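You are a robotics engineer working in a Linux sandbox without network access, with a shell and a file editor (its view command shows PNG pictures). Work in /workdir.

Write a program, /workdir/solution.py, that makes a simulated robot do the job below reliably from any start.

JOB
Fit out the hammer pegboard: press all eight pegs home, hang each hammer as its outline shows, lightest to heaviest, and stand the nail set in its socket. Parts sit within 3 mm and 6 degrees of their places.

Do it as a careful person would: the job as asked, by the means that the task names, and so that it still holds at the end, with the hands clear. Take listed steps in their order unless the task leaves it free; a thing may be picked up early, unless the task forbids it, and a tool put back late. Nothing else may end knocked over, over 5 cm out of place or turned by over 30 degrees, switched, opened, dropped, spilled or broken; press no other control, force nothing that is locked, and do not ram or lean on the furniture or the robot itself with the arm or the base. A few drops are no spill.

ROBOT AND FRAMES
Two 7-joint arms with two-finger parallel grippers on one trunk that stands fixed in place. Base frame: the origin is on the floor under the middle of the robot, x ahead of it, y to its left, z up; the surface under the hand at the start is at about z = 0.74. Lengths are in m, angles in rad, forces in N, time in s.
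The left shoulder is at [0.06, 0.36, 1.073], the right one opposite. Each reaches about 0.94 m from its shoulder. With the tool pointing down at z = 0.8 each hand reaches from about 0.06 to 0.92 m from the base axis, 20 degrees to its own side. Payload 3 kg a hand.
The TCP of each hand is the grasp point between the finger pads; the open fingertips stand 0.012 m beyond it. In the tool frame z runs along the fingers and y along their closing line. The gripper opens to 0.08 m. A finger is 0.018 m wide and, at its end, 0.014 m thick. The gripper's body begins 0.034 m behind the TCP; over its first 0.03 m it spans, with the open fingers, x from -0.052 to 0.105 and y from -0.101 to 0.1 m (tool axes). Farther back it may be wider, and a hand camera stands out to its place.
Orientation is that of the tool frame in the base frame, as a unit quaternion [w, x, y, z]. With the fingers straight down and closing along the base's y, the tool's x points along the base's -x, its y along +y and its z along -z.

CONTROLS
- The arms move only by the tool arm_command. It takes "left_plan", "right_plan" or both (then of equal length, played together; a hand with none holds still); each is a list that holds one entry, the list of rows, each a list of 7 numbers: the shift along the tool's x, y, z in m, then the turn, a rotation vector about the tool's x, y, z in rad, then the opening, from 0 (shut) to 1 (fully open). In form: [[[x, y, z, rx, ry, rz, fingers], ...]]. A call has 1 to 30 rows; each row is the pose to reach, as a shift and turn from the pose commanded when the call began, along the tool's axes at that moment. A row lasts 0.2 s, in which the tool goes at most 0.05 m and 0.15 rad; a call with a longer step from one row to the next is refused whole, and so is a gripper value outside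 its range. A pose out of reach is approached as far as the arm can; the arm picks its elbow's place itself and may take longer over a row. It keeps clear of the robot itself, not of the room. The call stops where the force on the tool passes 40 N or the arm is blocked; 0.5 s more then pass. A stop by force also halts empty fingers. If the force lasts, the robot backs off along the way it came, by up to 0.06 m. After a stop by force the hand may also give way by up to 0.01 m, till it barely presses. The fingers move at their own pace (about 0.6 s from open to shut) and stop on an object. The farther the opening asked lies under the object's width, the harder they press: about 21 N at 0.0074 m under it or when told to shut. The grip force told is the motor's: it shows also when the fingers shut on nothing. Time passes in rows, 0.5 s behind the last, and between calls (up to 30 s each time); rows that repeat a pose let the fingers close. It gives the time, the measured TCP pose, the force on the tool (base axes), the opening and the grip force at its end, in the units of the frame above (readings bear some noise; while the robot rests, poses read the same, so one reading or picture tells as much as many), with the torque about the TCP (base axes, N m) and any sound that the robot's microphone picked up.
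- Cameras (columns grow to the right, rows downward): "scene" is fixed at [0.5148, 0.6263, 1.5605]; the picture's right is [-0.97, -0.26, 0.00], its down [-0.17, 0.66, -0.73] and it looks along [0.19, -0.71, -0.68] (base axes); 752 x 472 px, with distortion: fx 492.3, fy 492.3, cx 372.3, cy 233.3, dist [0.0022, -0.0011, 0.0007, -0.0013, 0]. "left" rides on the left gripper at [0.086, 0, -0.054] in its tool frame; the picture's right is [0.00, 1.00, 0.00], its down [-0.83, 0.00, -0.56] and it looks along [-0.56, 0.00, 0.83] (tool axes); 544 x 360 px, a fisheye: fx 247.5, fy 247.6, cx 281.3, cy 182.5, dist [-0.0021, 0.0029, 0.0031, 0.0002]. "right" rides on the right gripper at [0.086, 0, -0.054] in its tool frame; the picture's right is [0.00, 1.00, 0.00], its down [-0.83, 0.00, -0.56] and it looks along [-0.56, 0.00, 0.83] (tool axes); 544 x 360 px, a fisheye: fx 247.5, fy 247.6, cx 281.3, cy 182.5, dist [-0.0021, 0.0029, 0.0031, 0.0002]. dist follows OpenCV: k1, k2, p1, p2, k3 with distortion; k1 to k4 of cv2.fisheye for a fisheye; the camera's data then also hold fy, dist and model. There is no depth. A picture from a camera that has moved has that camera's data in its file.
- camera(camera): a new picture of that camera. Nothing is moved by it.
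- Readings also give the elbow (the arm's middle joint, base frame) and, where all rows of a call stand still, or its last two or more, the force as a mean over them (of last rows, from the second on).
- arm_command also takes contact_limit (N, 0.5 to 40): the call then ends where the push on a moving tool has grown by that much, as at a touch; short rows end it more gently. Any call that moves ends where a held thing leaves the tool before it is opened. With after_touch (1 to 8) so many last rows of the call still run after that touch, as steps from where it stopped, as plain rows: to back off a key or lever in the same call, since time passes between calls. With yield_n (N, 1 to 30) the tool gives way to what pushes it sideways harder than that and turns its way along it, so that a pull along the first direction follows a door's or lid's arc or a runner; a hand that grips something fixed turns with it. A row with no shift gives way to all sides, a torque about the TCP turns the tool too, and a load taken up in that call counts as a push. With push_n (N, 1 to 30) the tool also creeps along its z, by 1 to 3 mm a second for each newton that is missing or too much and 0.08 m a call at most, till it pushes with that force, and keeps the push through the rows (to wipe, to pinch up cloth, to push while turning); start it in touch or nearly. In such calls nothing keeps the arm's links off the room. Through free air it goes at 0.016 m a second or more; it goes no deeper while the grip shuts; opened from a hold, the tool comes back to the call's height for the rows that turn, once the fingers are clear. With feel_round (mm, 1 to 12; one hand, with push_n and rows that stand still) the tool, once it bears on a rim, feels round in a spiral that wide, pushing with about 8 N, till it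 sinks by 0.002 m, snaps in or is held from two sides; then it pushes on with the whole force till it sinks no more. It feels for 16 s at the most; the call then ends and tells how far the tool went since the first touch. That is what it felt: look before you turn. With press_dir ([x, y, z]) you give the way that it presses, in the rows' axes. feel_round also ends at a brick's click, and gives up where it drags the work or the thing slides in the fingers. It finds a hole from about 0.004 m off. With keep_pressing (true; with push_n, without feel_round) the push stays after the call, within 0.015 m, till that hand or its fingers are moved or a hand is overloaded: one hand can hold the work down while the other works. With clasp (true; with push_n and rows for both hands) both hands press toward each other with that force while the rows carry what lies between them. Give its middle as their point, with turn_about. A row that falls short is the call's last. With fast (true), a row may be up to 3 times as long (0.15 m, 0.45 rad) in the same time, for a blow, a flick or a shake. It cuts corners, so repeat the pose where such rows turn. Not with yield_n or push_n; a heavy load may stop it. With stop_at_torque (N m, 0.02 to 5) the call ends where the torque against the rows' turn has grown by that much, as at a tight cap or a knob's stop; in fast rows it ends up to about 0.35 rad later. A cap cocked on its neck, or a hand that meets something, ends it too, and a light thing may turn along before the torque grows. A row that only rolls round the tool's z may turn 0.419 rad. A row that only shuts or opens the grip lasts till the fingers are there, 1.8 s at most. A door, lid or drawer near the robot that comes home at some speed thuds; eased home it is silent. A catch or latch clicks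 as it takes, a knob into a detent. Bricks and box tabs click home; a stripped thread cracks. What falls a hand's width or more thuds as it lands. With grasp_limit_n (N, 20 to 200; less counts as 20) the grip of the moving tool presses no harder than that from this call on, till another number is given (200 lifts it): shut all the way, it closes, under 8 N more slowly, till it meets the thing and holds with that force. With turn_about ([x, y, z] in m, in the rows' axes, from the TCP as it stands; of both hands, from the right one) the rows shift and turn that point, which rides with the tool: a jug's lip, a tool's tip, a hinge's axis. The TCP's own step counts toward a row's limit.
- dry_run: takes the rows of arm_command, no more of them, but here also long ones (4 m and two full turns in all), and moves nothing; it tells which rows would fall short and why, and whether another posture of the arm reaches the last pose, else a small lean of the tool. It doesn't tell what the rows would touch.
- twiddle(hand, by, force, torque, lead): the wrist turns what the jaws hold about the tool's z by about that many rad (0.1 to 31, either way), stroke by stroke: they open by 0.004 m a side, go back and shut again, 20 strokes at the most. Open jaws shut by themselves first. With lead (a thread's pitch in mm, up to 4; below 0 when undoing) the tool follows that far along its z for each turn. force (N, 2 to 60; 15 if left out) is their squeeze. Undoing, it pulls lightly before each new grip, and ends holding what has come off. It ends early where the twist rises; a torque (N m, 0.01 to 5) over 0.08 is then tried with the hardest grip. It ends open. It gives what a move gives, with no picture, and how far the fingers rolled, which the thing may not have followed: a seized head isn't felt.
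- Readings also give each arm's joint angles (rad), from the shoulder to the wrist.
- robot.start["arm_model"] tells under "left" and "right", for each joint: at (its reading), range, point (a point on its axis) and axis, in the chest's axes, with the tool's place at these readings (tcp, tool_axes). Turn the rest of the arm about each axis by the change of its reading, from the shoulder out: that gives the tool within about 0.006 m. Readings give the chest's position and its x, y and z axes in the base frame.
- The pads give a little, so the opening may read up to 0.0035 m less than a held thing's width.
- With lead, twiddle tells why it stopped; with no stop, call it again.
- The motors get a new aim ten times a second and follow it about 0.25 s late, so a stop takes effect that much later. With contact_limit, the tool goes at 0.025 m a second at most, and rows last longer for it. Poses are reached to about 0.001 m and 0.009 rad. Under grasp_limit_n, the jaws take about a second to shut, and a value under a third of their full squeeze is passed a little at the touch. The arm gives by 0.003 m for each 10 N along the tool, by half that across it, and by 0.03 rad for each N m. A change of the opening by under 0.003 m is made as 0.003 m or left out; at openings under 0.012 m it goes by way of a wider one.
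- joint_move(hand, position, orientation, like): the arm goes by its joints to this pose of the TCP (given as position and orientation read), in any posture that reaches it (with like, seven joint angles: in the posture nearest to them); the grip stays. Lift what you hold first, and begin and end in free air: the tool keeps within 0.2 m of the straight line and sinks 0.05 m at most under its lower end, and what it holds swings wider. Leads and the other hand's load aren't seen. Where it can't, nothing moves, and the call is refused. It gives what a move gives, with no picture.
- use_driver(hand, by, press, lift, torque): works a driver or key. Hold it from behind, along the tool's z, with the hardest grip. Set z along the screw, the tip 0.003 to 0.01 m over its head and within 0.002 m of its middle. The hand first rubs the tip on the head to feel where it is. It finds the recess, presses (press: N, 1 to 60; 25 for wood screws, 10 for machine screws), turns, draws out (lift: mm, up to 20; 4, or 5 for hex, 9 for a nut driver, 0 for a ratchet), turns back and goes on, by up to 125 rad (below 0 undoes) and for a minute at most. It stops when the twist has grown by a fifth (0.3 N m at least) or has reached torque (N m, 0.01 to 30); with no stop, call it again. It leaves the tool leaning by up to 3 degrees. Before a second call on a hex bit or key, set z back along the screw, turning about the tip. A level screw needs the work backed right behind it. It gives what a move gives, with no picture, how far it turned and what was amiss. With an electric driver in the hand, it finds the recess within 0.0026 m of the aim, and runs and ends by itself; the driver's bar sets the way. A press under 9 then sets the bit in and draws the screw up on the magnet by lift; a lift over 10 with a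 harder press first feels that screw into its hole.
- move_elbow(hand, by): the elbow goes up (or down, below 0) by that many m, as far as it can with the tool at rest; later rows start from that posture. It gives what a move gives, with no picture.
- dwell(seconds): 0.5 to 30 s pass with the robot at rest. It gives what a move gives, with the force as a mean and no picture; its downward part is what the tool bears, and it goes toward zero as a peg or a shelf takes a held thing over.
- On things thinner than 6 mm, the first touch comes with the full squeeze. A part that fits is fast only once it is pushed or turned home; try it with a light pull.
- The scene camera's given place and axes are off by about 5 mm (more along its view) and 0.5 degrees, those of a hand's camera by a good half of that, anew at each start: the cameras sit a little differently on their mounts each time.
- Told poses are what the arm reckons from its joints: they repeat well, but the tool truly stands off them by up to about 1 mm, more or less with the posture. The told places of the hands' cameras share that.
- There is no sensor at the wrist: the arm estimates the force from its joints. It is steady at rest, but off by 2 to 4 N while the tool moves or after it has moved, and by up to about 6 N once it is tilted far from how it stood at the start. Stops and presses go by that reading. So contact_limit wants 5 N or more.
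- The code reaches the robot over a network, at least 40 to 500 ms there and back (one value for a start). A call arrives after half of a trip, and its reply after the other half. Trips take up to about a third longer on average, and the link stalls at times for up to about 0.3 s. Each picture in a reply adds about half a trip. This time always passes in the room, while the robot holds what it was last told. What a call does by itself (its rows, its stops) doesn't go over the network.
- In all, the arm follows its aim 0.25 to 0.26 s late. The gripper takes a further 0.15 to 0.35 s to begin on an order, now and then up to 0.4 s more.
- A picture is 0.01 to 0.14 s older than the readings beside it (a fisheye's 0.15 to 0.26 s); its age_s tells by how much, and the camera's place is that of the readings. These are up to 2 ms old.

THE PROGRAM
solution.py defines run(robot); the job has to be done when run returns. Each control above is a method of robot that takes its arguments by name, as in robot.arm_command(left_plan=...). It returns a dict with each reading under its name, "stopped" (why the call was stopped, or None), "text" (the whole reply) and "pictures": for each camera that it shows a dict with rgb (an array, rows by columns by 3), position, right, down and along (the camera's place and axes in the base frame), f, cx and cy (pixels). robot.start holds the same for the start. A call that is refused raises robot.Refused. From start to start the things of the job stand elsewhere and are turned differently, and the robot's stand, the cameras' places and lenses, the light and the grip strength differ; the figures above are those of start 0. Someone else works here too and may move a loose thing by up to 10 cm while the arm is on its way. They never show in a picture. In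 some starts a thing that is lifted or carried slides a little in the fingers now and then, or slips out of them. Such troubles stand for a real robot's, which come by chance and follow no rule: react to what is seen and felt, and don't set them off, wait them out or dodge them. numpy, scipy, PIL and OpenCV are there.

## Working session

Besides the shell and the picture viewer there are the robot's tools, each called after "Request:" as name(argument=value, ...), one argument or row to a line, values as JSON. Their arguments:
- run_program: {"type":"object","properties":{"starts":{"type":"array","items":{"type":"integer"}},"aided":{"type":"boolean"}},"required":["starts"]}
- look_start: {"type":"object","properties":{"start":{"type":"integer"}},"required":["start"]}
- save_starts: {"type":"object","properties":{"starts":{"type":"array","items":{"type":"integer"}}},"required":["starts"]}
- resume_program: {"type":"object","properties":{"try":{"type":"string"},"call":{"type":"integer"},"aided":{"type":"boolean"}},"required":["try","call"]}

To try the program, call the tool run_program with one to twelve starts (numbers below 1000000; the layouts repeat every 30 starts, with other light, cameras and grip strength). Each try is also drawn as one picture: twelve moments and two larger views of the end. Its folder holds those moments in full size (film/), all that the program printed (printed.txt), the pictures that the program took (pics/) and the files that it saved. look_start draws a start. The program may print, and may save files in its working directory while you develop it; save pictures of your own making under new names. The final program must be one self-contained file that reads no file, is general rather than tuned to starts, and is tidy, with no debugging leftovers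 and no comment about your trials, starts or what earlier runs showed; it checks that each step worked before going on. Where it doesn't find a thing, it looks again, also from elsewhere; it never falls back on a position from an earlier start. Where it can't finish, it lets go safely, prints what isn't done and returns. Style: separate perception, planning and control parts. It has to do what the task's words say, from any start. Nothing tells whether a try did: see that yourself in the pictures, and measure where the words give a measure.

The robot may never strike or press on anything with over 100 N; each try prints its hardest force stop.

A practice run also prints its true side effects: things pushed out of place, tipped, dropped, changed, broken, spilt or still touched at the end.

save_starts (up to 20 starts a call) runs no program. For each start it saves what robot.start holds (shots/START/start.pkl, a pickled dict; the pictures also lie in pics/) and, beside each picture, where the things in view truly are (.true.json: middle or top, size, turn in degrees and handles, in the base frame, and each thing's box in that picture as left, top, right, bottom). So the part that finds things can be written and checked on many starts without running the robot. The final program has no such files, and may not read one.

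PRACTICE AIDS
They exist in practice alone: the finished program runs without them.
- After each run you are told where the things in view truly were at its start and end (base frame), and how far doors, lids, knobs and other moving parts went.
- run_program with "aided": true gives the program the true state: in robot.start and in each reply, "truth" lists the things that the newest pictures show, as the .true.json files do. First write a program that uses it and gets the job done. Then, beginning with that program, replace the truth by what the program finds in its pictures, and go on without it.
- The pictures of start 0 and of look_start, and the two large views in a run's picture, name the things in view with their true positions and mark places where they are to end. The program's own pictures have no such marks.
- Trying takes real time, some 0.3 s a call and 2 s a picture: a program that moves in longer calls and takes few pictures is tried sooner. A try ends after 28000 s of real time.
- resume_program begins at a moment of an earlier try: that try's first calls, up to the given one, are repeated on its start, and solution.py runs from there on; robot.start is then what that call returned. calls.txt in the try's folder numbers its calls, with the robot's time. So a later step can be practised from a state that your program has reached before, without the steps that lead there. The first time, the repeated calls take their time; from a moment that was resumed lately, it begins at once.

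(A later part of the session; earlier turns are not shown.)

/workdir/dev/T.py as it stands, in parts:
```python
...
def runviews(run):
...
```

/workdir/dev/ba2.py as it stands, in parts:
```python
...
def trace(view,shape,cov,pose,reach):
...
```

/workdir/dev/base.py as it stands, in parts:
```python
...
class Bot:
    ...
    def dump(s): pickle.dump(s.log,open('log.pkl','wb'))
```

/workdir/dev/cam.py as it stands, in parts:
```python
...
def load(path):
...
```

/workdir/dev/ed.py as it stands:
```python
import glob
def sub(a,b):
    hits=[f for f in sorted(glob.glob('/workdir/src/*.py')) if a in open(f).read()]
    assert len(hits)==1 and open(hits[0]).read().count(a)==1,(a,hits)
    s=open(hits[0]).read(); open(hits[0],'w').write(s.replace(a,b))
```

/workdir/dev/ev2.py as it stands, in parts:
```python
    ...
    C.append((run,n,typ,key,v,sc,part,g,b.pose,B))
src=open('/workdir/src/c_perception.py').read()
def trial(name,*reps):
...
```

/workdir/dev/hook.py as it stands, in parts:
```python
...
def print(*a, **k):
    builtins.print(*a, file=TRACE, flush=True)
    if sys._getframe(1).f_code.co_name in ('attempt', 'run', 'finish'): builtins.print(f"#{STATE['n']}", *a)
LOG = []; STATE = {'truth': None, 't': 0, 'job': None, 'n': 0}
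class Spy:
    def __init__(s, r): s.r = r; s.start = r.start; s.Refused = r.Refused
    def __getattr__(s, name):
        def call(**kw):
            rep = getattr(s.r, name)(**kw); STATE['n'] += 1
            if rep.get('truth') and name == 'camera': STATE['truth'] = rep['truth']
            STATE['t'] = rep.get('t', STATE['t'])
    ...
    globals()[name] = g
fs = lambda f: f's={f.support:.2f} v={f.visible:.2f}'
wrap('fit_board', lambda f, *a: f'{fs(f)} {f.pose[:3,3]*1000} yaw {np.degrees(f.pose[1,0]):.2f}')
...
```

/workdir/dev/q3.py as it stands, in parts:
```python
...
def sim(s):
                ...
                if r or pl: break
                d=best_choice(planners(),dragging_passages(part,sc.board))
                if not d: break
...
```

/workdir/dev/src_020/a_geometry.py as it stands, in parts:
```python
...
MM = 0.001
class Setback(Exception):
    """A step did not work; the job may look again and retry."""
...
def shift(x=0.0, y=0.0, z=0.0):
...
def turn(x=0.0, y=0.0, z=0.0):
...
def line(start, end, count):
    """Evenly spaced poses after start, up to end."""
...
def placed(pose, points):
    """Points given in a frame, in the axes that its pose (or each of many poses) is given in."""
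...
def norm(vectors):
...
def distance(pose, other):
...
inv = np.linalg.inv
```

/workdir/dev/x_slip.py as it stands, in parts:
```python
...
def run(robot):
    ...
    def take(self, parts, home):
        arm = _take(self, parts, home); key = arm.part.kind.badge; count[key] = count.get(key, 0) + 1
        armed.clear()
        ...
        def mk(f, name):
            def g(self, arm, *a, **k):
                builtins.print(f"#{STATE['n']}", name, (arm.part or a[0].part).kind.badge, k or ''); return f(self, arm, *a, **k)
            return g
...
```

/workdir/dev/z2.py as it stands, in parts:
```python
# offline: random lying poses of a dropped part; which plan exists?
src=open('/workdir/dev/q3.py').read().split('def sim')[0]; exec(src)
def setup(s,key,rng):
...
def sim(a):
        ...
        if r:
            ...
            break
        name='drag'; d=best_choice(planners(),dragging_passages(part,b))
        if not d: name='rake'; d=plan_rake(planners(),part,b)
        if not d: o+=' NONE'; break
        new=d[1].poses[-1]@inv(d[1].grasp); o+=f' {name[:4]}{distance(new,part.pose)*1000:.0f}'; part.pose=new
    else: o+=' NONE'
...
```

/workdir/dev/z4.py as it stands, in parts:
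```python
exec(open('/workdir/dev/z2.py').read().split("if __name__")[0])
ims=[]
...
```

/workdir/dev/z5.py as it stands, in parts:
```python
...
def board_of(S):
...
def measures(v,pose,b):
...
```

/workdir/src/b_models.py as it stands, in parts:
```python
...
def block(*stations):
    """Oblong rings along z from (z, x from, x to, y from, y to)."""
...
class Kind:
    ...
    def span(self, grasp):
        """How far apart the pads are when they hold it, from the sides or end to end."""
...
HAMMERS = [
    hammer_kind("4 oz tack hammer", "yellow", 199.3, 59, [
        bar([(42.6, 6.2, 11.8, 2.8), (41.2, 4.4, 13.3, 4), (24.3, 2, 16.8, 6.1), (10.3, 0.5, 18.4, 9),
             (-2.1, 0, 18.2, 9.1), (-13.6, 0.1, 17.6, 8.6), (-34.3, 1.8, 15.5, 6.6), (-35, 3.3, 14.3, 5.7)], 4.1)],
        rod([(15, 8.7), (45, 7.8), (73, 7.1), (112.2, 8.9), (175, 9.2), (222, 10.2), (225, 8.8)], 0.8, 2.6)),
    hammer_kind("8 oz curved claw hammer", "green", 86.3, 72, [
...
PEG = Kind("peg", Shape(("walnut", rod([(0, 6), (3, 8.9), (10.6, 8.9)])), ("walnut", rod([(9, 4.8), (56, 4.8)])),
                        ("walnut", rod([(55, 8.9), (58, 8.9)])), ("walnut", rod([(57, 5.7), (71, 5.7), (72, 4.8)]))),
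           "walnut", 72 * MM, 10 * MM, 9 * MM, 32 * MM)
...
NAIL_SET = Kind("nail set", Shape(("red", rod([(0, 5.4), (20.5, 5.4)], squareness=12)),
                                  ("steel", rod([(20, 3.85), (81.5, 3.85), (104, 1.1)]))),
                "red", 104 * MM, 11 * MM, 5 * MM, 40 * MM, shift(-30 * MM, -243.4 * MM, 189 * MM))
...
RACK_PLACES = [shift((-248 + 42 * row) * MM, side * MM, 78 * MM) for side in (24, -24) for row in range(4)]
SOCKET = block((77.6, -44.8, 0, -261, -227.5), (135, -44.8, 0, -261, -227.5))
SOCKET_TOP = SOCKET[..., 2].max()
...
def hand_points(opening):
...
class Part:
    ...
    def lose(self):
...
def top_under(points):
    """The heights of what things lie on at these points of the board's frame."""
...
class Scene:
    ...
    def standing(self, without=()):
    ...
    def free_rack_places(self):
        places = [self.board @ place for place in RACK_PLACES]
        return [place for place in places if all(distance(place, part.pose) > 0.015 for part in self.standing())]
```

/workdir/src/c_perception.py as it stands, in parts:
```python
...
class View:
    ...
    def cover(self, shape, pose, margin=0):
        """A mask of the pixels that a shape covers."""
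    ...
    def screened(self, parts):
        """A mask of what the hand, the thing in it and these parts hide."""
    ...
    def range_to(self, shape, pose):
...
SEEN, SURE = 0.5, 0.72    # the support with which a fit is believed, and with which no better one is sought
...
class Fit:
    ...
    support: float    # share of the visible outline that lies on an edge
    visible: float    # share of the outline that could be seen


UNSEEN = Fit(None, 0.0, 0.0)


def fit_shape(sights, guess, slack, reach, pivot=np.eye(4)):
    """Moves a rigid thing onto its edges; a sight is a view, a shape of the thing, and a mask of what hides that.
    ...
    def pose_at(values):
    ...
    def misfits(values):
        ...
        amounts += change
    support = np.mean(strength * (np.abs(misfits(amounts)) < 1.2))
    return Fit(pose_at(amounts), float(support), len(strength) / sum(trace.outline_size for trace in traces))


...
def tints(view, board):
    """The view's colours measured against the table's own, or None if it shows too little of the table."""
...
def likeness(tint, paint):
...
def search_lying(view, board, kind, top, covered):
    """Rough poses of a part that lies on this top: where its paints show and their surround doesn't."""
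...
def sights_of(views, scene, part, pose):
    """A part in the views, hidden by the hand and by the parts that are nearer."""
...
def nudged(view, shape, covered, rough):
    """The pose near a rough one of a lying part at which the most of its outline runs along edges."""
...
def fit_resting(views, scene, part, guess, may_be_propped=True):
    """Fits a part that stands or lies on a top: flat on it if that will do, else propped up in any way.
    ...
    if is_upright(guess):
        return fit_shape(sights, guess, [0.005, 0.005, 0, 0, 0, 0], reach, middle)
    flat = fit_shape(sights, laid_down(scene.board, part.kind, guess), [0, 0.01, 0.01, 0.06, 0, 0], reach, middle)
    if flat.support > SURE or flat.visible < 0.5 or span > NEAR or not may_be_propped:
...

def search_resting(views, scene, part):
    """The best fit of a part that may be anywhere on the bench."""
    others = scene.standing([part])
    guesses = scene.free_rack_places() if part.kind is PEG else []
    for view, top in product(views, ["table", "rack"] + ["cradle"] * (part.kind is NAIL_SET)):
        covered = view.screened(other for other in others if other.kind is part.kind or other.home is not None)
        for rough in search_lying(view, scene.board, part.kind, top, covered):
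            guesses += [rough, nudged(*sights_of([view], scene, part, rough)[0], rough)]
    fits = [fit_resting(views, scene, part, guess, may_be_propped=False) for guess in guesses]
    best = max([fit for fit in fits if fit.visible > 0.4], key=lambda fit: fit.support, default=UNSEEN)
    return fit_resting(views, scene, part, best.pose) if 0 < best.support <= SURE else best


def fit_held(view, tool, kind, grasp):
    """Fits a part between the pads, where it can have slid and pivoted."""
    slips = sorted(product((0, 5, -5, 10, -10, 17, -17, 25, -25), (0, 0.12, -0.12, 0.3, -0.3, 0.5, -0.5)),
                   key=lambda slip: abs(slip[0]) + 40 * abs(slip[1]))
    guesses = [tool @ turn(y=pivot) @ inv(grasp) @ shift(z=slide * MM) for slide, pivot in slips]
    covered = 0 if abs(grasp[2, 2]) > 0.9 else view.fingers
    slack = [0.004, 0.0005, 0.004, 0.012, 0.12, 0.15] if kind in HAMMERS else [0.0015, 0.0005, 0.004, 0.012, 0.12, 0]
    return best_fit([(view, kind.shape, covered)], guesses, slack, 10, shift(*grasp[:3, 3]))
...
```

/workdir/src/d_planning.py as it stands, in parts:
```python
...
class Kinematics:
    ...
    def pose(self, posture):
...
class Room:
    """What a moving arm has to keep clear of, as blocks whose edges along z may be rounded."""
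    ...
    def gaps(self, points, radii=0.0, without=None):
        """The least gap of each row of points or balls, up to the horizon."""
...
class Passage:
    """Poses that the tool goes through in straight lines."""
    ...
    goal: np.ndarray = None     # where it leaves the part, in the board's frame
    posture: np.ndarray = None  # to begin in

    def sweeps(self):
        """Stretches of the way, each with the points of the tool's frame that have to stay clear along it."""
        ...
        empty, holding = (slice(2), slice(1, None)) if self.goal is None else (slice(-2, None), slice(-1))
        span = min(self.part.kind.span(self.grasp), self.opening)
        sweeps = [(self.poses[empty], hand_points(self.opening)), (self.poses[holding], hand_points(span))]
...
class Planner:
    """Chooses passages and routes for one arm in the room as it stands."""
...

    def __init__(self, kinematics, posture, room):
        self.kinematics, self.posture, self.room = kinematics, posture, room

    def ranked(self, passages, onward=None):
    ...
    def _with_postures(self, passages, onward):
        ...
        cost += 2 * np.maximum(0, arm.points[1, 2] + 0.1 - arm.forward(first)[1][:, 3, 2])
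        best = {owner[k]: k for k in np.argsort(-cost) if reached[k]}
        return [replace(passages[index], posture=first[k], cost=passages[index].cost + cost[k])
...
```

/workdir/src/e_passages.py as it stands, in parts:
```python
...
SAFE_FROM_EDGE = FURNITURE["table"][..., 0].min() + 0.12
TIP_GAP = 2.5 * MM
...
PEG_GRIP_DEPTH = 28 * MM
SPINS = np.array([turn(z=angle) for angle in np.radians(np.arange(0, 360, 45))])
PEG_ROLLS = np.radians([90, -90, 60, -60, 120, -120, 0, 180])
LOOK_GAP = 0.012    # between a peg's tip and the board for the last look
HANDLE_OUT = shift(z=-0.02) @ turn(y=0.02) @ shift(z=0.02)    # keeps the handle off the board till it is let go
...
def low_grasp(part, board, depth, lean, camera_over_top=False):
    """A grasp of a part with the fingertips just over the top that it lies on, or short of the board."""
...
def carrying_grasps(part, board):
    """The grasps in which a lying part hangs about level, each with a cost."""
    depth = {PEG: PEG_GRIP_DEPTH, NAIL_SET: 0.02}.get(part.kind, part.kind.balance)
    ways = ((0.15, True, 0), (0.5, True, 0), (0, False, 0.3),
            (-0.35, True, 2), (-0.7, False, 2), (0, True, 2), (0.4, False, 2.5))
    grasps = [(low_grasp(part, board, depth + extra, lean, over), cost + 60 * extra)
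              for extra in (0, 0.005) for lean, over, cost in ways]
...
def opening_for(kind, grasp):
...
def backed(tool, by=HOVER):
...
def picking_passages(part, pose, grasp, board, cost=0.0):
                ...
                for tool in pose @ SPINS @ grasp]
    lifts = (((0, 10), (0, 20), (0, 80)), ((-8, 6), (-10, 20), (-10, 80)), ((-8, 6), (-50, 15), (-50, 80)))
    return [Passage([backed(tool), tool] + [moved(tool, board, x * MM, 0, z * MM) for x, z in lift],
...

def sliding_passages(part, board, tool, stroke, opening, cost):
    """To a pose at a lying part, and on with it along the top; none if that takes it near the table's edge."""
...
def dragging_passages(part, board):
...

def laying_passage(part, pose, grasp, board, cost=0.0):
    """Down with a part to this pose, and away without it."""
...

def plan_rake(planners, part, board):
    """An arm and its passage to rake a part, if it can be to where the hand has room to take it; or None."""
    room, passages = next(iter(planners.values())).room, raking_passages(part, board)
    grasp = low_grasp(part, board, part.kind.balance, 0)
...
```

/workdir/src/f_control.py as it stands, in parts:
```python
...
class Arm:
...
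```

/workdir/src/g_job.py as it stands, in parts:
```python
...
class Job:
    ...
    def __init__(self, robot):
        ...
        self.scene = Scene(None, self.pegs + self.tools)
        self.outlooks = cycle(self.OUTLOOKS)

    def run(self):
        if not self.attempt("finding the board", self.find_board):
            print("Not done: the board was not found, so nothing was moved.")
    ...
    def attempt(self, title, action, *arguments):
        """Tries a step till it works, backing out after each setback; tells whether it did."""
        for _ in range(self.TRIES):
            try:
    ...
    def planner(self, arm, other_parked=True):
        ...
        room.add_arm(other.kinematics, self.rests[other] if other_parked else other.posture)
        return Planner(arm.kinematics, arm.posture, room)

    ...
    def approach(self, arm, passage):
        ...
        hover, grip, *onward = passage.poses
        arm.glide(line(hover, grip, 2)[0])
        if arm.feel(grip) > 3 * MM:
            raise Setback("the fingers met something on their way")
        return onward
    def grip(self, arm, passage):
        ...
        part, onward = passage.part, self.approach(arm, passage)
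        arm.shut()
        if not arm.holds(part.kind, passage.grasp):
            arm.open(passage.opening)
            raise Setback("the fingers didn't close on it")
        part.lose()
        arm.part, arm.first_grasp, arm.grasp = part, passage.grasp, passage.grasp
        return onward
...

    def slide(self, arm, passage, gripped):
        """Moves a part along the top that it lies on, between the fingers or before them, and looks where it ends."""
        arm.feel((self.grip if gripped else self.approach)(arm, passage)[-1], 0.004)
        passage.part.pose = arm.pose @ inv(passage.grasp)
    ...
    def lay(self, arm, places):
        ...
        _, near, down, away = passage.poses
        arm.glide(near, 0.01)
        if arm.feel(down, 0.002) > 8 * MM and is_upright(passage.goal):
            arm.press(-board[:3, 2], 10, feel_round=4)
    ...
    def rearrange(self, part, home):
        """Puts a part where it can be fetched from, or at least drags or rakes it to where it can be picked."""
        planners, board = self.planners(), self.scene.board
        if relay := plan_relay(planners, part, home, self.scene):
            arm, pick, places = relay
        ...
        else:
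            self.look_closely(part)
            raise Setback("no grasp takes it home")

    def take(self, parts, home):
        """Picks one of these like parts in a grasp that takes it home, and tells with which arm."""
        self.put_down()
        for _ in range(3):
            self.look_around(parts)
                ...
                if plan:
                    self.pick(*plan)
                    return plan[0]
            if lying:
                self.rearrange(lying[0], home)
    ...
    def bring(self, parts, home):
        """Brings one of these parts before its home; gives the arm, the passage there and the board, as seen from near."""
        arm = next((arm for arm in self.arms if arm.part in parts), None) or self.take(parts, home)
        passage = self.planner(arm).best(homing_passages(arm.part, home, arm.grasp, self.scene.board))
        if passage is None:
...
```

View /workdir/view/a.png

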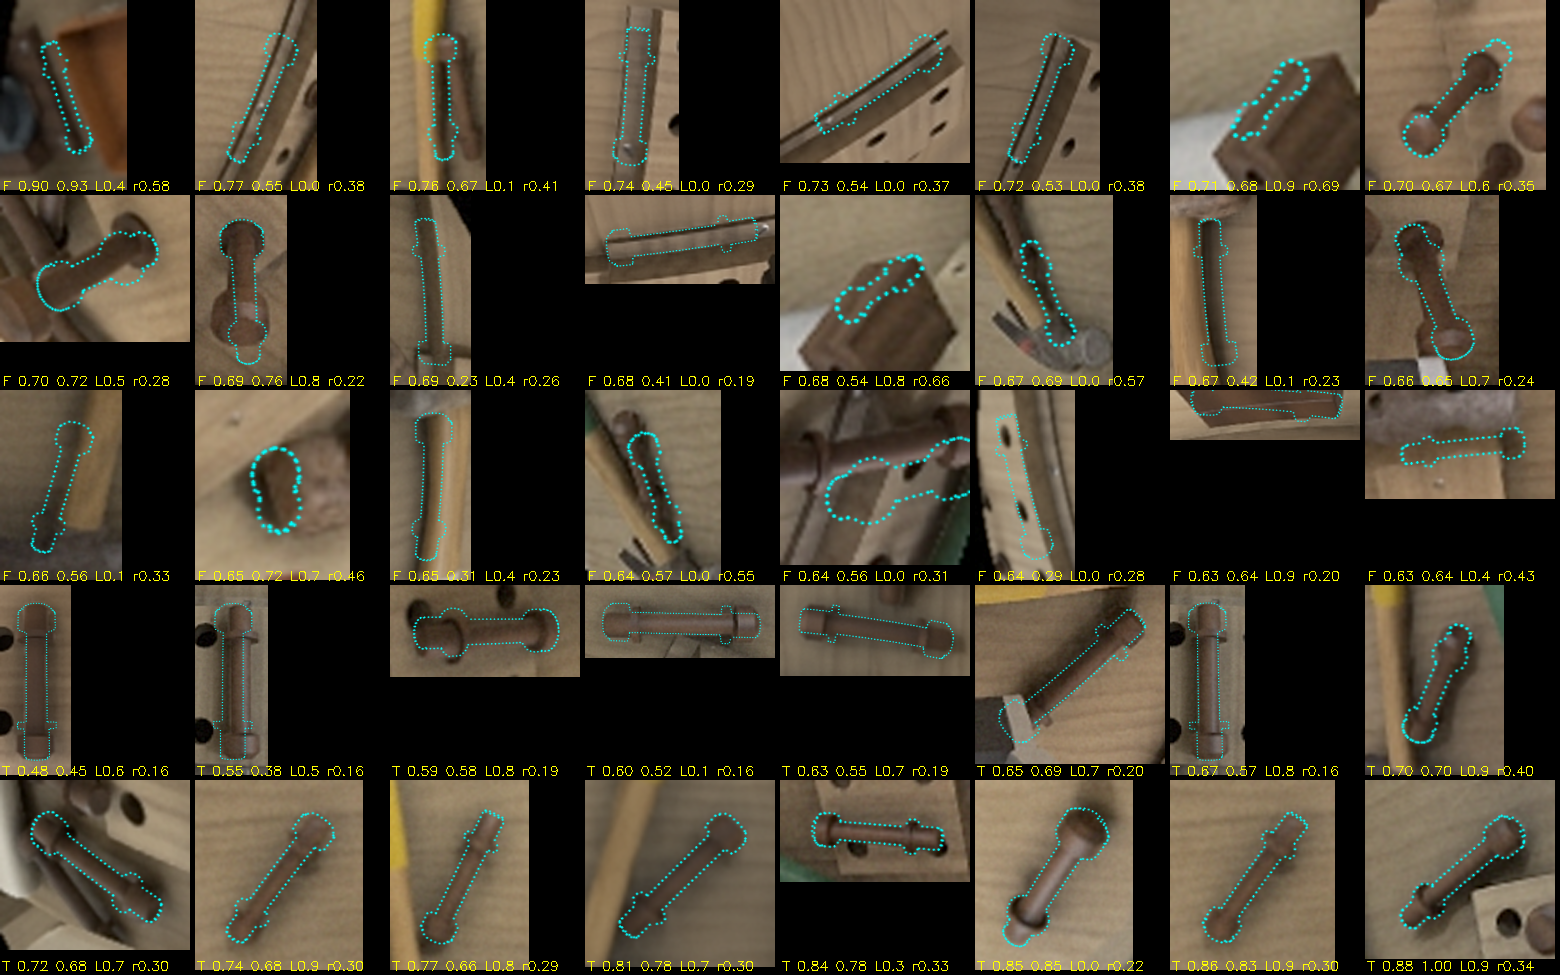

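```bash
cd /workdir && export OMP_NUM_THREADS=1 && cat > dev/z7.py <<'E'
exec(open('/workdir/dev/z5.py').read().split('def job')[0])
R=pickle.load(open('/workdir/dev/z5.pkl','rb'))
def job(run):
    S,L,V=runviews(run); b=board_of(S); out=[]
    for r in R:
        if r[0]!=run or r[3]>0.42: continue
        v=V[r[1]]; part=Part(PEG); sc=Scene(b,[part])
        T=[t for t in v.truth if 'peg' in t['name'] and 'board' not in t['name']]
        if not T: continue
        up=np.zeros_like(v.free)
        for t in T:
            if t['tilt']<45: up|=v.cover(PEG.shape,shift(*t['centre'])@shift(z=0.036),3)
            elif t['centre'][2]>0.9: up|=v.cover(PEG.shape,shift(*t['centre'])@turn(y=-np.pi/2)@shift(z=0.036),3)
        m=v.cover(PEG.shape,r[9])
        if (m&up).sum()>0.3*m.sum(): continue
        rev=r[9]@shift(z=-0.072)@turn(x=np.pi)
        f=max([fit_resting([v],sc,part,g,False) for g in (r[9],rev)],key=lambda f:f.support)
        e=norm(np.array([t['centre'] for t in T])-placed(f.pose,(0,0,-0.036))).min()
        tint=tints(v,b); m=(v.cover(PEG.shape,f.pose)>0)&(v.free>v.fingers)
        if tint is None or m.sum()<20 or f.visible<0.4: continue
        lk=likeness(tint,'walnut'); ring=(v.cover(PEG.shape,f.pose,6)>v.cover(PEG.shape,f.pose,2))&(v.free>v.fingers)
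        out.append((run,r[1],e,r[3],f.visible,f.support,measures(v,f.pose,b)[1],lk[ring].mean(),lk[m].mean(),f.pose))
    return out
if __name__=='__main__':
    from multiprocessing import Pool
    with Pool(2) as P: Q=sum(P.map(job,sorted({r[0] for r in R}),1),[])
    pickle.dump(Q,open('/workdir/dev/z7.pkl','wb'))
    A=np.array([r[2:9] for r in Q]); tr=A[:,0]<0.004; fa=A[:,0]>0.015; print(tr.sum(),fa.sum(),len(A))
    s,ac,ro,li=A[:,3:].T
    for name,m in (('support',s),('across',ac),('like',li),('contrast',li-ro),('s*min(1,.6+c)',s*np.minimum(1,.6+li-ro)),('s*min(1,.5+c)',s*np.minimum(1,.5+li-ro)),('s*min(1,.4+l)',s*np.minimum(1,.4+li)),('s*min(1,2.5c)',s*np.minimum(1,2.5*(li-ro))),('s*min(1,2l)',s*np.minimum(1,2*li))):
        print(name,'true',np.percentile(m[tr],[0,5,10,25,50]).round(2),'false',np.percentile(m[fa],[50,75,90,95,98,100]).round(2))
E
time python3 dev/z7.py
```

```text
74 226 349
support true [0.53 0.6  0.7  0.79 0.85] false [0.58 0.64 0.7  0.72 0.73 0.77]
across true [0.58 0.61 0.74 0.81 0.87] false [0.42 0.52 0.6  0.63 0.65 0.69]
like true [0.21 0.33 0.4  0.47 0.53] false [0.14 0.25 0.34 0.5  0.51 0.79]
contrast true [0.18 0.25 0.32 0.37 0.45] false [0.05 0.17 0.25 0.32 0.44 0.48]
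s*min(1,.6+c) true [0.49 0.56 0.63 0.72 0.84] false [0.35 0.46 0.52 0.59 0.67 0.71]
s*min(1,.5+c) true [0.43 0.5  0.59 0.68 0.81] false [0.3  0.4  0.46 0.52 0.64 0.66]
s*min(1,.4+l) true [0.42 0.5  0.54 0.67 0.78] false [0.31 0.38 0.48 0.51 0.63 0.64]
s*min(1,2.5c) true [0.28 0.44 0.5  0.71 0.84] false [0.06 0.25 0.38 0.47 0.67 0.71]
s*min(1,2l) true [0.34 0.49 0.53 0.72 0.84] false [0.15 0.27 0.42 0.53 0.67 0.71]
real	0m24.777s
user	0m32.961s
sys	0m8.776s
```

```bash
cd /workdir && export OMP_NUM_THREADS=1 && python3 - <<'E'
exec(open('/workdir/dev/ed.py').read())
def between(f,a,b):
    s=open('/workdir/src/'+f).read(); return s[s.index(a):s.index(b)]
# perception
sub('''    visible: float    # share of the outline that could be seen


UNSEEN = Fit(None, 0.0, 0.0)''','''    visible: float    # share of the outline that could be seen
    weakest: float = 0.0    # the support of the edges that face the way with the least of it


UNSEEN = Fit(None, 0.0, 0.0)''')
sub('''    support = np.mean(strength * (np.abs(misfits(amounts)) < 1.2))
    return Fit(pose_at(amounts), float(support), len(strength) / sum(trace.outline_size for trace in traces))
''','''    on_edge, ways = strength * (np.abs(misfits(amounts)) < 1.2), np.linspace(0, np.pi, 12, endpoint=False)
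    facing = np.abs(np.vstack([trace.normals for trace in traces]) @ [np.cos(ways), np.sin(ways)]) + 1e-9
    return Fit(pose_at(amounts), on_edge.mean(), len(strength) / sum(trace.outline_size for trace in traces),
               (on_edge @ facing / facing.sum(0)).min())
''')
sub('''        return fit_shape(sights, guess, [0.005, 0.005, 0, 0, 0, 0], reach, middle)
''','''        leaning = guess[2, 2] < 0.998
        return fit_shape(sights, guess, np.r_[0.005, 0.005, leaning * np.array([0.004, 0.1, 0.1, 0])], reach, middle)
''')
sub(between('c_perception.py','def search_resting','def fit_held'),'''def search_resting(views, scene, part):
    """The best fit of a part that may be anywhere on the bench."""
    others, guesses = scene.standing([part]), []
    for view, top in product(views, ["table", "rack", "cradle" if part.kind is NAIL_SET else "rack's tie"]):
        covered = view.screened(other for other in others if other.kind is part.kind or other.home is not None)
        for rough in search_lying(view, scene.board, part.kind, top, covered):
            guesses += [rough, nudged(*sights_of([view], scene, part, rough)[0], rough)]
    if part.kind is PEG:    # it looks much the same from either end, and it may have dropped back into the rack
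        guesses += [guess @ shift(z=-PEG.length) @ turn(x=np.pi) for guess in guesses]
        guesses += [place @ lean for place in scene.free_rack_places() for lean in LEANS_IN_RACK]
    fits = [fit_resting(views, scene, part, guess, may_be_propped=False) for guess in guesses]
    best = max([fit for fit in fits if fit.visible > 0.4], key=lambda fit: fit.support + fit.weakest, default=UNSEEN)
    if 0 < best.support <= SURE:
        best = fit_resting(views, scene, part, best.pose)
    if part.kind is PEG and not (best.weakest > 0.68 and views[0].range_to(PEG.shape, best.pose) < 0.42):
        return UNSEEN    # shadows and rails have the long edges of a peg, but not its ends
    return best


''')
sub('''SPINS = np.array([turn(z=angle) for angle in np.radians(np.arange(0, 360, 45))])
''','')
sub('''SOCKET = block((77.6''','''SPINS = np.array([turn(z=angle) for angle in np.radians(np.arange(0, 360, 45))])
LEANS_IN_RACK = [np.eye(4), *shift(z=-60 * MM) @ SPINS @ turn(x=0.25) @ shift(z=63 * MM)]
SOCKET = block((77.6''')
sub("distance(place, part.pose) > 0.015","distance(place, part.pose) > 0.021")
# planning
sub('''    posture: np.ndarray = None  # to begin in
''','''    posture: np.ndarray = None  # to begin in
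    grips: bool = True          # else the fingers stay as they are and push the part
''')
sub("span = min(self.part.kind.span(self.grasp), self.opening)","span = self.part.kind.span(self.grasp) if self.grips else self.opening")
sub('''    def __init__(self, kinematics, posture, room):
        self.kinematics, self.posture, self.room = kinematics, posture, room
''','''    def __init__(self, kinematics, posture, room, whim=0.0):
        """whim is the most that chance adds to a cost, so that a retry may go about it another way."""
        self.kinematics, self.posture, self.room, self.whim = kinematics, posture, room, whim
''')
sub('''        best = {owner[k]: k for k''','''        cost += self.whim * np.random.random(len(passages))[owner]
        best = {owner[k]: k for k''')
sub(between('e_passages.py','    ways = ((0.15, True, 0)','    grasps = [(low_grasp'),'''    ways = [(0.15, True, 0), (0.5, True, 0), (0, False, 0.3)]
    if part.kind not in HAMMERS:
        ways += [(-0.35, True, 2), (-0.7, False, 2), (0, True, 2), (0.4, False, 2.5)]
''')
sub("((-8, 6), (-50, 15), (-50, 80)))","((-8, 6), (-50, 15), (-50, 80)),\n             ((0, 10), (0, 45), (0, 80)))")
sub(between('e_passages.py','def sliding_passages','def laying_passage'),'''def dragging_ways(part, board):
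    """Yields tool poses that have a lying part between the fingers, each with a stroke along it and a cost."""
    for share, lean, over, length in product((0.45, 0.57, 0.7, 0.85), (0, 0.4, 0.8), (False, True), (0.03, 0.05, 0.07)):
        tool = part.pose @ low_grasp(part, board, share * part.kind.length, lean, over)
        for way in (1, -1):
            yield tool, way * length * part.pose[:2, 2], share + lean


def raking_ways(part, board):
    """Yields tool poses with the fingertips behind a lying part, each with a stroke against it and a cost."""
    middle = placed(inv(board) @ part.pose, (0, 0, -part.kind.balance))
    for heading, lean, over in product(np.radians(np.arange(-90, 91, 22.5)), (0, 0.4, 0.8), (0, np.pi)):
        frame = board @ shift(*middle[:2], top_under(middle) + TIP_GAP) @ turn(z=heading)
        x, y, z = placed(inv(frame) @ part.pose, part.kind.skin).T
        behind = (x + z * np.tan(lean))[abs(y) < part.kind.width / 2 + 0.016].max() + 3 * MM
        tool = frame @ shift(behind) @ turn(y=np.pi - lean) @ shift(-9 * MM, 0, -12 * MM) @ turn(z=over)
        for length in (0.04, 0.07, 0.11):
            yield tool, -length * frame[:2, 0], 2 + lean + abs(frame[:3, 0] @ part.pose[:3, 2]) + 10 * length


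def sliding_passages(part, board, room):
    """To a lying part, and on with it along the top: if it can be, away from the board and to where the hand has room."""
    hands = np.array([placed(grasp, hand_points(opening_for(part.kind, grasp)))
                      for grasp, _ in carrying_grasps(part, board)[:3]])
    passages = []
    for grips, ways in ((True, dragging_ways(part, board)), (False, raking_ways(part, board))):
        for tool, stroke, cost in ways:
            end, grasp = shift(*stroke) @ part.pose, inv(part.pose) @ tool
            before, after = placed(inv(board) @ [part.pose, end], [(0, 0, -part.kind.balance)])[:, 0, 0]
            cramped = room.gaps(placed(end, hands), without=part).max() < 4 * MM
            if after > min(before - 5 * MM, SAFE_FROM_EDGE) and not (cramped and after > before):
                poses = [backed(tool)] + [shift(*share * stroke) @ tool for share in (0, 0.3, 1)]
                passages.append(Passage(poses, opening_for(part.kind, grasp) if grips else part.kind.width, part, grasp,
                                        slice(2, None), cost + 20 * (after - before) + 5 * cramped, grips=grips))
    return passages


''')
s=open('/workdir/src/e_passages.py').read(); s=s[:s.index('\n\ndef plan_rake')]; open('/workdir/src/e_passages.py','w').write(s)
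# job
sub('''        self.outlooks = cycle(self.OUTLOOKS)
''','''        self.outlooks = cycle(self.OUTLOOKS)
        self.carrier = None    # the arm that has a part in a grasp for its home
        self.setbacks = 0      # in the present step
''')
sub("for _ in range(self.TRIES):","for self.setbacks in range(self.TRIES):")
sub("return Planner(arm.kinematics, arm.posture, room)","return Planner(arm.kinematics, arm.posture, room, np.clip(self.setbacks - 2, 0, 3))")
sub('''        arm.glide(line(hover, grip, 2)[0])
        if arm.feel(grip) > 3 * MM:
''','''        if arm.feel(line(hover, grip, 2)[0], 0.012, touch=15) > 3 * MM or arm.feel(grip) > 3 * MM:
''')
sub('''        arm.shut()
        if not arm.holds(part.kind, passage.grasp):
            arm.open(passage.opening)
            raise Setback("the fingers didn't close on it")
        part.lose()
''','''        arm.shut()
        part.lose()
        if not arm.holds(part.kind, passage.grasp):
            arm.open(passage.opening)
            raise Setback("the fingers didn't close on it")
''')
sub('''    def slide(self, arm, passage, gripped):''','''    def slide(self, arm, passage):''')
sub("(self.grip if gripped else self.approach)","(self.grip if passage.grips else self.approach)")
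sub('''        arm.glide(near, 0.01)
''','''        if arm.feel(near, 0.012, touch=15) > 3 * MM:
            raise Setback("it met something on its way down")
''')
sub(between('g_job.py','        planners, board = self.planners(), self.scene.board\n        if relay','        else:\n            self.look_closely(part)'),'''        planners = self.planners()
        if relay := plan_relay(planners, part, home, self.scene):
            arm, pick, places = relay
            self.pick(arm, pick)
            self.lay(arm, places)
        elif slide := best_choice(planners, sliding_passages(part, self.scene.board, Room(self.scene))):
            self.slide(*slide)
''')
sub('''        """Picks one of these like parts in a grasp that takes it home, and tells with which arm."""
        self.put_down()
''','''        """Picks one of these like parts in a grasp that takes it home."""
        self.carrier = None
        self.put_down()
''')
sub('''                    self.pick(*plan)
                    return plan[0]
''','''                    self.carrier = plan[0]
                    self.pick(*plan)
                    return
''')
sub('''        arm = next((arm for arm in self.arms if arm.part in parts), None) or self.take(parts, home)
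''','''        if not (self.carrier and self.carrier.part in parts):
            self.take(parts, home)
        arm = self.carrier
''')
E
python3 - <<'E'
def rep(f,a,b):
    s=open(f).read(); assert a in s,(f,a); open(f,'w').write(s.replace(a,b))
rep('/workdir/dev/x_slip.py',"arm = _take(self, parts, home); key","_take(self, parts, home); arm = self.carrier; key")
rep('/workdir/dev/x_slip.py',"k or '')","'' if name == 'lay' else 'drag' if a[0].grips else 'rake')")
rep('/workdir/dev/hook.py',"fs = lambda f: f's={f.support:.2f} v={f.visible:.2f}'","fs = lambda f: f's={f.support:.2f} v={f.visible:.2f} w={f.weakest:.2f}'")
rep('/workdir/dev/hook.py',"    if sys._getframe(1).f_code.co_name in ('attempt', 'run', 'finish'): builtins.print(f\"#{STATE['n']}\", *a)\n","""    if sys._getframe(1).f_code.co_name in ('attempt', 'run', 'finish'):
        text = ' '.join(map(str, a))[:140]; STATE['rep'] = STATE.get('rep', 0) + 1 if text == STATE.get('last') else 0; STATE['last'] = text
        if STATE['rep'] < 2 or STATE['rep'] == 8: builtins.print(f"#{STATE['n']}", text, '(x9)' * (STATE['rep'] == 8))
    if sys._getframe(1).f_code.co_name == 'attempt':
        job = sys._getframe(1).f_locals['self']
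        SCENES[STATE['n']] = (job.scene.board, [(p.kind.badge, p.pose, p.home, p.done) for p in job.scene.parts], [arm.posture for arm in job.arms]); pickle.dump(SCENES, open('scenes.pkl', 'wb'))
SCENES = {}
""")
rep('/workdir/dev/z2.py',"""        name='drag'; d=best_choice(planners(),dragging_passages(part,b))
        if not d: name='rake'; d=plan_rake(planners(),part,b)
        if not d: o+=' NONE'; break
""","""        d=best_choice(planners(),sliding_passages(part,b,Room(sc)))
        if not d: o+=' NONE'; break
        name='drag' if d[1].grips else 'rake'
""")
rep('/workdir/dev/q3.py',"dragging_passages(part,sc.board)","sliding_passages(part,sc.board,Room(sc))")
E
time python3 dev/z2.py nail 60; time python3 dev/q3.py 0 1 2 3 | cut -c80-
```

```text
Counter({'fetch': 33, 'NONE': 10, 'drag fetch': 6, 'relay': 5, 'rake fetch': 4, 'drag relay': 2})
2 (-85,-258) -112: | 13 (-21,-399) 41: | 16 (-42,-414) 127: | 21 (-17,-390) 63: | 23 (-48,-244) -107: | 27 (-67,-169) -176: | 34 (-67,-289) 137: | 39 (-67,-264) -126: | 42 (-12,-395) 94: | 58 (-20,-347) -28:
ok 0.8333333333333334 max time 18
llow l2.1/0.8 g4.2 | green DRAG r70 r0.8/1.0 g3.3 | black relay l0.5 [-100.    0.] r0.8/1.1 g2.9 | white DRAG l70 r0.8/1.0 g3.4 | red r1.0/1.2 g6.0 29s
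llow l1.4/0.8 g4.2 | green relay r1.4 [-100.    0.] r0.5/0.9 g3.3 | black relay l0.5 [-100.    0.] r0.8/1.1 g2.9 | white r0.8/1.0 g3.4 | red r1.0/1.2 g6.0 22s
llow l1.4/0.8 g4.2 | green DRAG r70 r0.7/1.0 g3.3 | black l0.7/1.1 g2.9 | white r1.2/1.0 g3.4 | red r1.0/0.9 g6.0 21s
llow l0.8/0.8 g4.2 | green relay r1.0 [-100.    0.] r0.5/0.9 g3.3 | black l0.8/1.1 g2.9 | white r0.8/1.0 g3.4 | red r1.0/0.9 g6.0 18s
real	1m50.143s
user	3m30.178s
sys	0m1.531s

real	0m48.889s
user	1m28.082s
sys	0m3.148s
```

```bash
cd /workdir && cat src/[a-z]_*.py dev/hook.py dev/x_slip.py > solution.py; python3 -m py_compile solution.py
```

```text
(no output)
```

Request:
run_program(
  starts=[0,7,5,11,13],
  aided=true,
)

```text
start 0: the program ran to its end; ended at 1862 s after 743 calls; force stops 0; side effects: none; picture: runs/023_start0/film.png
truly, at the start (base frame, m): yellow tack hammer middle [0.656, -0.193, 0.748], turned -102.0 degrees; green curved claw hammer middle [0.729, -0.333, 0.751], turned -87.0 degrees; black straight claw hammer middle [0.695, 0.205, 0.752], turned -90.0 degrees; white cross peen hammer middle [0.75, 0.038, 0.753], turned -85.0 degrees; nail set middle [0.684, -0.434, 0.756], turned -90.0 degrees; hammer peg middle [0.622, -0.041, 0.782], turned -90.0 degrees; hammer peg middle [0.622, -0.089, 0.782], turned -90.0 degrees; hammer peg middle [0.664, -0.041, 0.782], turned -90.0 degrees; hammer peg middle [0.664, -0.089, 0.782], turned -90.0 degrees; hammer peg middle [0.706, -0.041, 0.782], turned -90.0 degrees; hammer peg middle [0.706, -0.089, 0.782], turned -90.0 degrees; hammer peg middle [0.748, -0.041, 0.782], turned -90.0 degrees; hammer peg middle [0.748, -0.089, 0.782], turned -90.0 degrees
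truly, at the end (base frame, m): yellow tack hammer middle [0.856, 0.14, 0.917], turned -90.0 degrees; green curved claw hammer middle [0.853, 0.02, 0.904], turned -91.0 degrees; black straight claw hammer middle [0.852, -0.121, 0.901], turned -90.0 degrees; white cross peen hammer middle [0.75, 0.038, 0.753], turned -85.0 degrees; nail set middle [0.839, -0.309, 0.877], turned -90.0 degrees; hammer peg middle [0.848, 0.156, 1.008], turned 89.0 degrees; hammer peg middle [0.848, 0.114, 1.008], turned -54.0 degrees; hammer peg middle [0.848, 0.045, 1.005], turned 90.0 degrees; hammer peg middle [0.848, -0.001, 1.001], turned 89.0 degrees; hammer peg middle [0.848, -0.093, 1.0], turned 85.0 degrees; hammer peg middle [0.848, -0.143, 1.007], turned 90.0 degrees; hammer peg middle [0.657, 0.018, 0.762], turned 7.0 degrees; hammer peg middle [0.848, -0.219, 0.992], turned -90.0 degrees
#101 DROP walnut [-205.  -24.  163.]
#104 peg 4 from the left: it slipped out of the fingers 
#225 DROP walnut [-170.   24.  164.]
#228 peg 8 from the left: it slipped out of the fingers 
#262 peg 8 from the left: things lie otherwise than they did 
#278 lay walnut 
#305 lay walnut 
#323 peg 8 from the left: things lie otherwise than they did 
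#331 peg 8 from the left: no grasp takes it home 
#335 peg 8 from the left: no grasp takes it home 
#366 lay yellow 
#403 slide green drag
#465 lay black 
#519 DROP red [-142. -280.  235.]
#522 nail set: it slipped out of the fingers 
#529 nail set: no grasp takes it home 
#529 nail set: no grasp takes it home 
#529 nail set: no grasp takes it home (x9)
#548 peg 8 from the left: no grasp takes it home 
#551 peg 8 from the left: no grasp takes it home 
#632 peg 8 from the left: it is not where it was 
#657 peg 8 from the left: no grasp takes it home 
#660 peg 8 from the left: no grasp takes it home 
#678 DROP red [-136. -258.  214.]
#681 nail set: it slipped out of the fingers 
#688 slide red rake
#743 Not done: peg 8 from the left, 16 oz cross peen hammer. 
#743 calls 743 t 1861.4 cpu 458.77864037

start 7: the program ran to its end; ended at 3107 s after 1439 calls; force stops 0; side effects: hb peg2 on the floor; picture: runs/023_start7/film.png
truly, at the start (base frame, m): yellow tack hammer middle [0.671, -0.143, 0.748], turned -85.0 degrees; green curved claw hammer middle [0.697, -0.284, 0.751], turned -80.0 degrees; black straight claw hammer middle [0.71, 0.289, 0.752], turned -83.0 degrees; white cross peen hammer middle [0.693, 0.098, 0.753], turned -101.0 degrees; nail set middle [0.684, -0.384, 0.756], turned -90.0 degrees; hammer peg middle [0.622, 0.009, 0.782], turned -90.0 degrees; hammer peg middle [0.622, -0.039, 0.782], turned -90.0 degrees; hammer peg middle [0.664, 0.009, 0.782], turned -90.0 degrees; hammer peg middle [0.664, -0.039, 0.782], turned -90.0 degrees; hammer peg middle [0.706, 0.009, 0.782], turned -90.0 degrees; hammer peg middle [0.706, -0.039, 0.782], turned -90.0 degrees; hammer peg middle [0.748, 0.009, 0.782], turned -90.0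 degrees; hammer peg middle [0.748, -0.039, 0.782], turned -90.0 degrees
truly, at the end (base frame, m): yellow tack hammer middle [0.856, 0.189, 0.917], turned -90.0 degrees; green curved claw hammer middle [0.853, 0.07, 0.904], turned -91.0 degrees; black straight claw hammer middle [0.853, -0.071, 0.9], turned -90.0 degrees; white cross peen hammer middle [0.693, 0.098, 0.753], turned -101.0 degrees; nail set middle [0.774, -0.511, 0.745], turned 78.0 degrees; hammer peg middle [0.848, 0.206, 1.008], turned 90.0 degrees; hammer peg middle [0.41, 0.141, 0.009], turned -53.0 degrees; hammer peg middle [0.848, 0.095, 1.005], turned 89.0 degrees; hammer peg middle [0.848, 0.164, 1.008], turned -90.0 degrees; hammer peg middle [0.848, 0.048, 1.001], turned 90.0 degrees; hammer peg middle [0.848, -0.044, 1.0], turned 88.0 degrees; hammer peg middle [0.848, -0.169, 0.991], turned -90.0 degrees; hammer peg middle [0.848, -0.093, 1.007], turned 88.0 degrees
#28 DROP walnut [-253.   38.  227.]
#31 peg 1 from the left: it slipped out of the fingers 
#245 peg 8 from the left: no grasp takes it home 
#265 peg 8 from the left: no grasp takes it home 
#364 peg 8 from the left: it is nowhere to be seen 
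#423 peg 8 from the left: it is nowhere to be seen 
#471 peg 8 from the left: no grasp takes it home 
#532 peg 8 from the left: it is nowhere to be seen 
#552 peg 8 from the left: no grasp takes it home 
#611 peg 8 from the left: it is nowhere to be seen 
#718 DROP red [-120. -287.  203.]
#721 nail set: it slipped out of the fingers 
#728 slide red drag
#754 DROP red [-117. -315.  149.]
#757 nail set: it slipped out of the fingers 
#772 nail set: no grasp takes it home 
#775 nail set: no grasp takes it home 
#869 peg 8 from the left: it is nowhere to be seen 
#926 peg 8 from the left: it is nowhere to be seen 
#1327 peg 8 from the left: it is nowhere to be seen (x9)
#1388 nail set: no grasp takes it home 
#1391 nail set: no grasp takes it home 
#1419 nail set: no grasp takes it home (x9)
#1439 Not done: peg 8 from the left, 16 oz cross peen hammer, nail set. 
#1439 calls 1439 t 3106.6 cpu 806.64001572

start 5: the program ran to its end; ended at 1211 s after 566 calls; force stops 0; side effects: none; picture: runs/023_start5/film.png
truly, at the start (base frame, m): yellow tack hammer middle [0.704, -0.148, 0.748], turned -97.0 degrees; green curved claw hammer middle [0.717, -0.276, 0.751], turned -94.0 degrees; black straight claw hammer middle [0.668, 0.284, 0.752], turned -84.0 degrees; white cross peen hammer middle [0.703, 0.137, 0.753], turned -98.0 degrees; nail set middle [0.684, -0.384, 0.756], turned -90.0 degrees; hammer peg middle [0.622, 0.009, 0.782], turned -90.0 degrees; hammer peg middle [0.622, -0.039, 0.782], turned -90.0 degrees; hammer peg middle [0.664, 0.009, 0.782], turned -90.0 degrees; hammer peg middle [0.664, -0.039, 0.782], turned -90.0 degrees; hammer peg middle [0.706, 0.009, 0.782], turned -90.0 degrees; hammer peg middle [0.706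, -0.039, 0.782], turned -90.0 degrees; hammer peg middle [0.748, 0.009, 0.782], turned -90.0 degrees; hammer peg middle [0.748, -0.039, 0.782], turned -90.0 degrees
truly, at the end (base frame, m): yellow tack hammer middle [0.856, 0.189, 0.917], turned -90.0 degrees; green curved claw hammer middle [0.854, 0.071, 0.904], turned -91.0 degrees; black straight claw hammer middle [0.854, -0.071, 0.901], turned -89.0 degrees; white cross peen hammer middle [0.852, -0.194, 0.909], turned -90.0 degrees; nail set middle [0.839, -0.259, 0.877], turned -90.0 degrees; hammer peg middle [0.848, 0.164, 1.008], turned 90.0 degrees; hammer peg middle [0.848, 0.206, 1.008], turned -90.0 degrees; hammer peg middle [0.848, 0.095, 1.005], turned 90.0 degrees; hammer peg middle [0.848, 0.048, 1.001], turned 89.0 degrees; hammer peg middle [0.848, -0.215, 0.991], turned 73.0 degrees; hammer peg middle [0.848, -0.043, 1.001], turned 91.0 degrees; hammer peg middle [0.848, -0.169, 0.991], turned 88.0 degrees; hammer peg middle [0.848, -0.092, 1.007], turned 89.0 degrees
#127 DROP walnut [-160.   -1.  196.]
#130 peg 5 from the left: it slipped out of the fingers 
#236 lay walnut 
#253 DROP walnut [-248.   23.  164.]
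#256 peg 8 from the left: it slipped out of the fingers 
#301 lay yellow 
#339 slide green drag
#460 DROP red [-115. -281.  211.]
#463 nail set: it slipped out of the fingers 
#496 DROP red [-146. -240.  237.]
#499 nail set: it slipped out of the fingers 
#507 slide red drag
#566 Done: the pegs, the hammers and the nail set are home. 
#566 calls 566 t 1210.8 cpu 106.319159763

start 11: the program ran to its end; ended at 1212 s after 609 calls; force stops 0; side effects: none; picture: runs/023_start11/film.png
truly, at the start (base frame, m): yellow tack hammer middle [0.666, -0.24, 0.748], turned -82.0 degrees; green curved claw hammer middle [0.696, -0.397, 0.751], turned -83.0 degrees; black straight claw hammer middle [0.688, 0.172, 0.752], turned -84.0 degrees; white cross peen hammer middle [0.749, 0.015, 0.753], turned -81.0 degrees; nail set middle [0.684, -0.484, 0.756], turned -90.0 degrees; hammer peg middle [0.622, -0.091, 0.782], turned -90.0 degrees; hammer peg middle [0.622, -0.139, 0.782], turned -90.0 degrees; hammer peg middle [0.664, -0.091, 0.782], turned -90.0 degrees; hammer peg middle [0.664, -0.139, 0.782], turned -90.0 degrees; hammer peg middle [0.706, -0.091, 0.782], turned -90.0 degrees; hammer peg middle [0.706, -0.139, 0.782], turned -90.0 degrees; hammer peg middle [0.748, -0.091, 0.782], turned -90.0 degrees; hammer peg middle [0.748, -0.139, 0.782], turned -90.0 degrees
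truly, at the end (base frame, m): yellow tack hammer middle [0.859, 0.087, 0.917], turned -90.0 degrees; green curved claw hammer middle [0.855, -0.029, 0.905], turned -91.0 degrees; black straight claw hammer middle [0.854, -0.171, 0.901], turned -90.0 degrees; white cross peen hammer middle [0.851, -0.294, 0.909], turned -90.0 degrees; nail set middle [0.771, -0.602, 0.745], turned -152.0 degrees; hammer peg middle [0.848, -0.004, 1.006], turned -88.0 degrees; hammer peg middle [0.848, -0.051, 1.002], turned 98.0 degrees; hammer peg middle [0.848, 0.105, 1.008], turned 92.0 degrees; hammer peg middle [0.848, 0.063, 1.008], turned -53.0 degrees; hammer peg middle [0.848, -0.193, 1.007], turned 50.0 degrees; hammer peg middle [0.848, -0.144, 1.001], turned 90.0 degrees; hammer peg middle [0.848, -0.269, 0.991], turned -90.0 degrees; hammer peg middle [0.848, -0.315, 0.991], turned 89.0 degrees
#70 DROP walnut [-246.   23.  163.]
#73 peg 3 from the left: it slipped out of the fingers 
#218 DROP walnut [-146.  -24.  164.]
#221 peg 8 from the left: it slipped out of the fingers 
#232 peg 8 from the left: things lie otherwise than they did 
#260 peg 8 from the left: it didn't go into its hole 
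#264 lay walnut 
#274 peg 8 from the left: no way home in that grasp 
#371 lay black 
#452 DROP red [-134. -369.   96.]
#455 nail set: it slipped out of the fingers 
#479 DROP red [-181. -288.  177.]
#482 nail set: it slipped out of the fingers 
#519 nail set: no grasp takes it home 
#522 nail set: no grasp takes it home 
#559 nail set: no grasp takes it home (x9)
#609 Not done: nail set. 
#609 calls 609 t 1212.0 cpu 201.47200502

start 13: the program ran to its end; ended at 1195 s after 566 calls; force stops 0; side effects: none; picture: runs/023_start13/film.png
truly, at the start (base frame, m): yellow tack hammer middle [0.652, -0.156, 0.748], turned -96.0 degrees; green curved claw hammer middle [0.695, -0.276, 0.751], turned -92.0 degrees; black straight claw hammer middle [0.718, 0.285, 0.752], turned -87.0 degrees; white cross peen hammer middle [0.684, 0.109, 0.753], turned -73.0 degrees; nail set middle [0.684, -0.384, 0.756], turned -90.0 degrees; hammer peg middle [0.622, 0.009, 0.782], turned -90.0 degrees; hammer peg middle [0.622, -0.039, 0.782], turned -90.0 degrees; hammer peg middle [0.664, 0.009, 0.782], turned -90.0 degrees; hammer peg middle [0.664, -0.039, 0.782], turned -90.0 degrees; hammer peg middle [0.706, 0.009, 0.782], turned -90.0 degrees; hammer peg middle [0.706, -0.039, 0.782], turned -90.0 degrees; hammer peg middle [0.748, 0.009, 0.782], turned -90.0 degrees; hammer peg middle [0.748, -0.039, 0.782], turned -90.0 degrees
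truly, at the end (base frame, m): yellow tack hammer middle [0.856, 0.189, 0.917], turned -90.0 degrees; green curved claw hammer middle [0.854, 0.071, 0.905], turned -90.0 degrees; black straight claw hammer middle [0.852, -0.071, 0.9], turned -90.0 degrees; white cross peen hammer middle [0.851, -0.193, 0.909], turned -89.0 degrees; nail set middle [0.84, -0.259, 0.877], turned 90.0 degrees; hammer peg middle [0.848, 0.206, 1.007], turned 88.0 degrees; hammer peg middle [0.848, -0.215, 0.99], turned -89.0 degrees; hammer peg middle [0.848, 0.095, 1.006], turned 90.0 degrees; hammer peg middle [0.848, 0.049, 1.001], turned 89.0 degrees; hammer peg middle [0.848, -0.043, 1.0], turned 89.0 degrees; hammer peg middle [0.848, -0.092, 1.007], turned 13.0 degrees; hammer peg middle [0.848, 0.164, 1.008], turned 90.0 degrees; hammer peg middle [0.848, -0.169, 0.99], turned -86.0 degrees
#28 DROP walnut [-243.   87.  256.]
#31 peg 1 from the left: it slipped out of the fingers 
#232 lay walnut 
#256 lay walnut 
#275 DROP walnut [-248.   24.  163.]
#278 peg 8 from the left: it slipped out of the fingers 
#296 peg 8 from the left: things lie otherwise than they did 
#442 16 oz cross peen hammer: it doesn't sit right 
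#477 DROP red [-115. -280.  210.]
#480 nail set: it slipped out of the fingers 
#487 slide red drag
#514 DROP red [-224. -223.  111.]
#517 nail set: it slipped out of the fingers 
#566 Done: the pegs, the hammers and the nail set are home. 
#566 calls 566 t 1194.8 cpu 111.811743708
```

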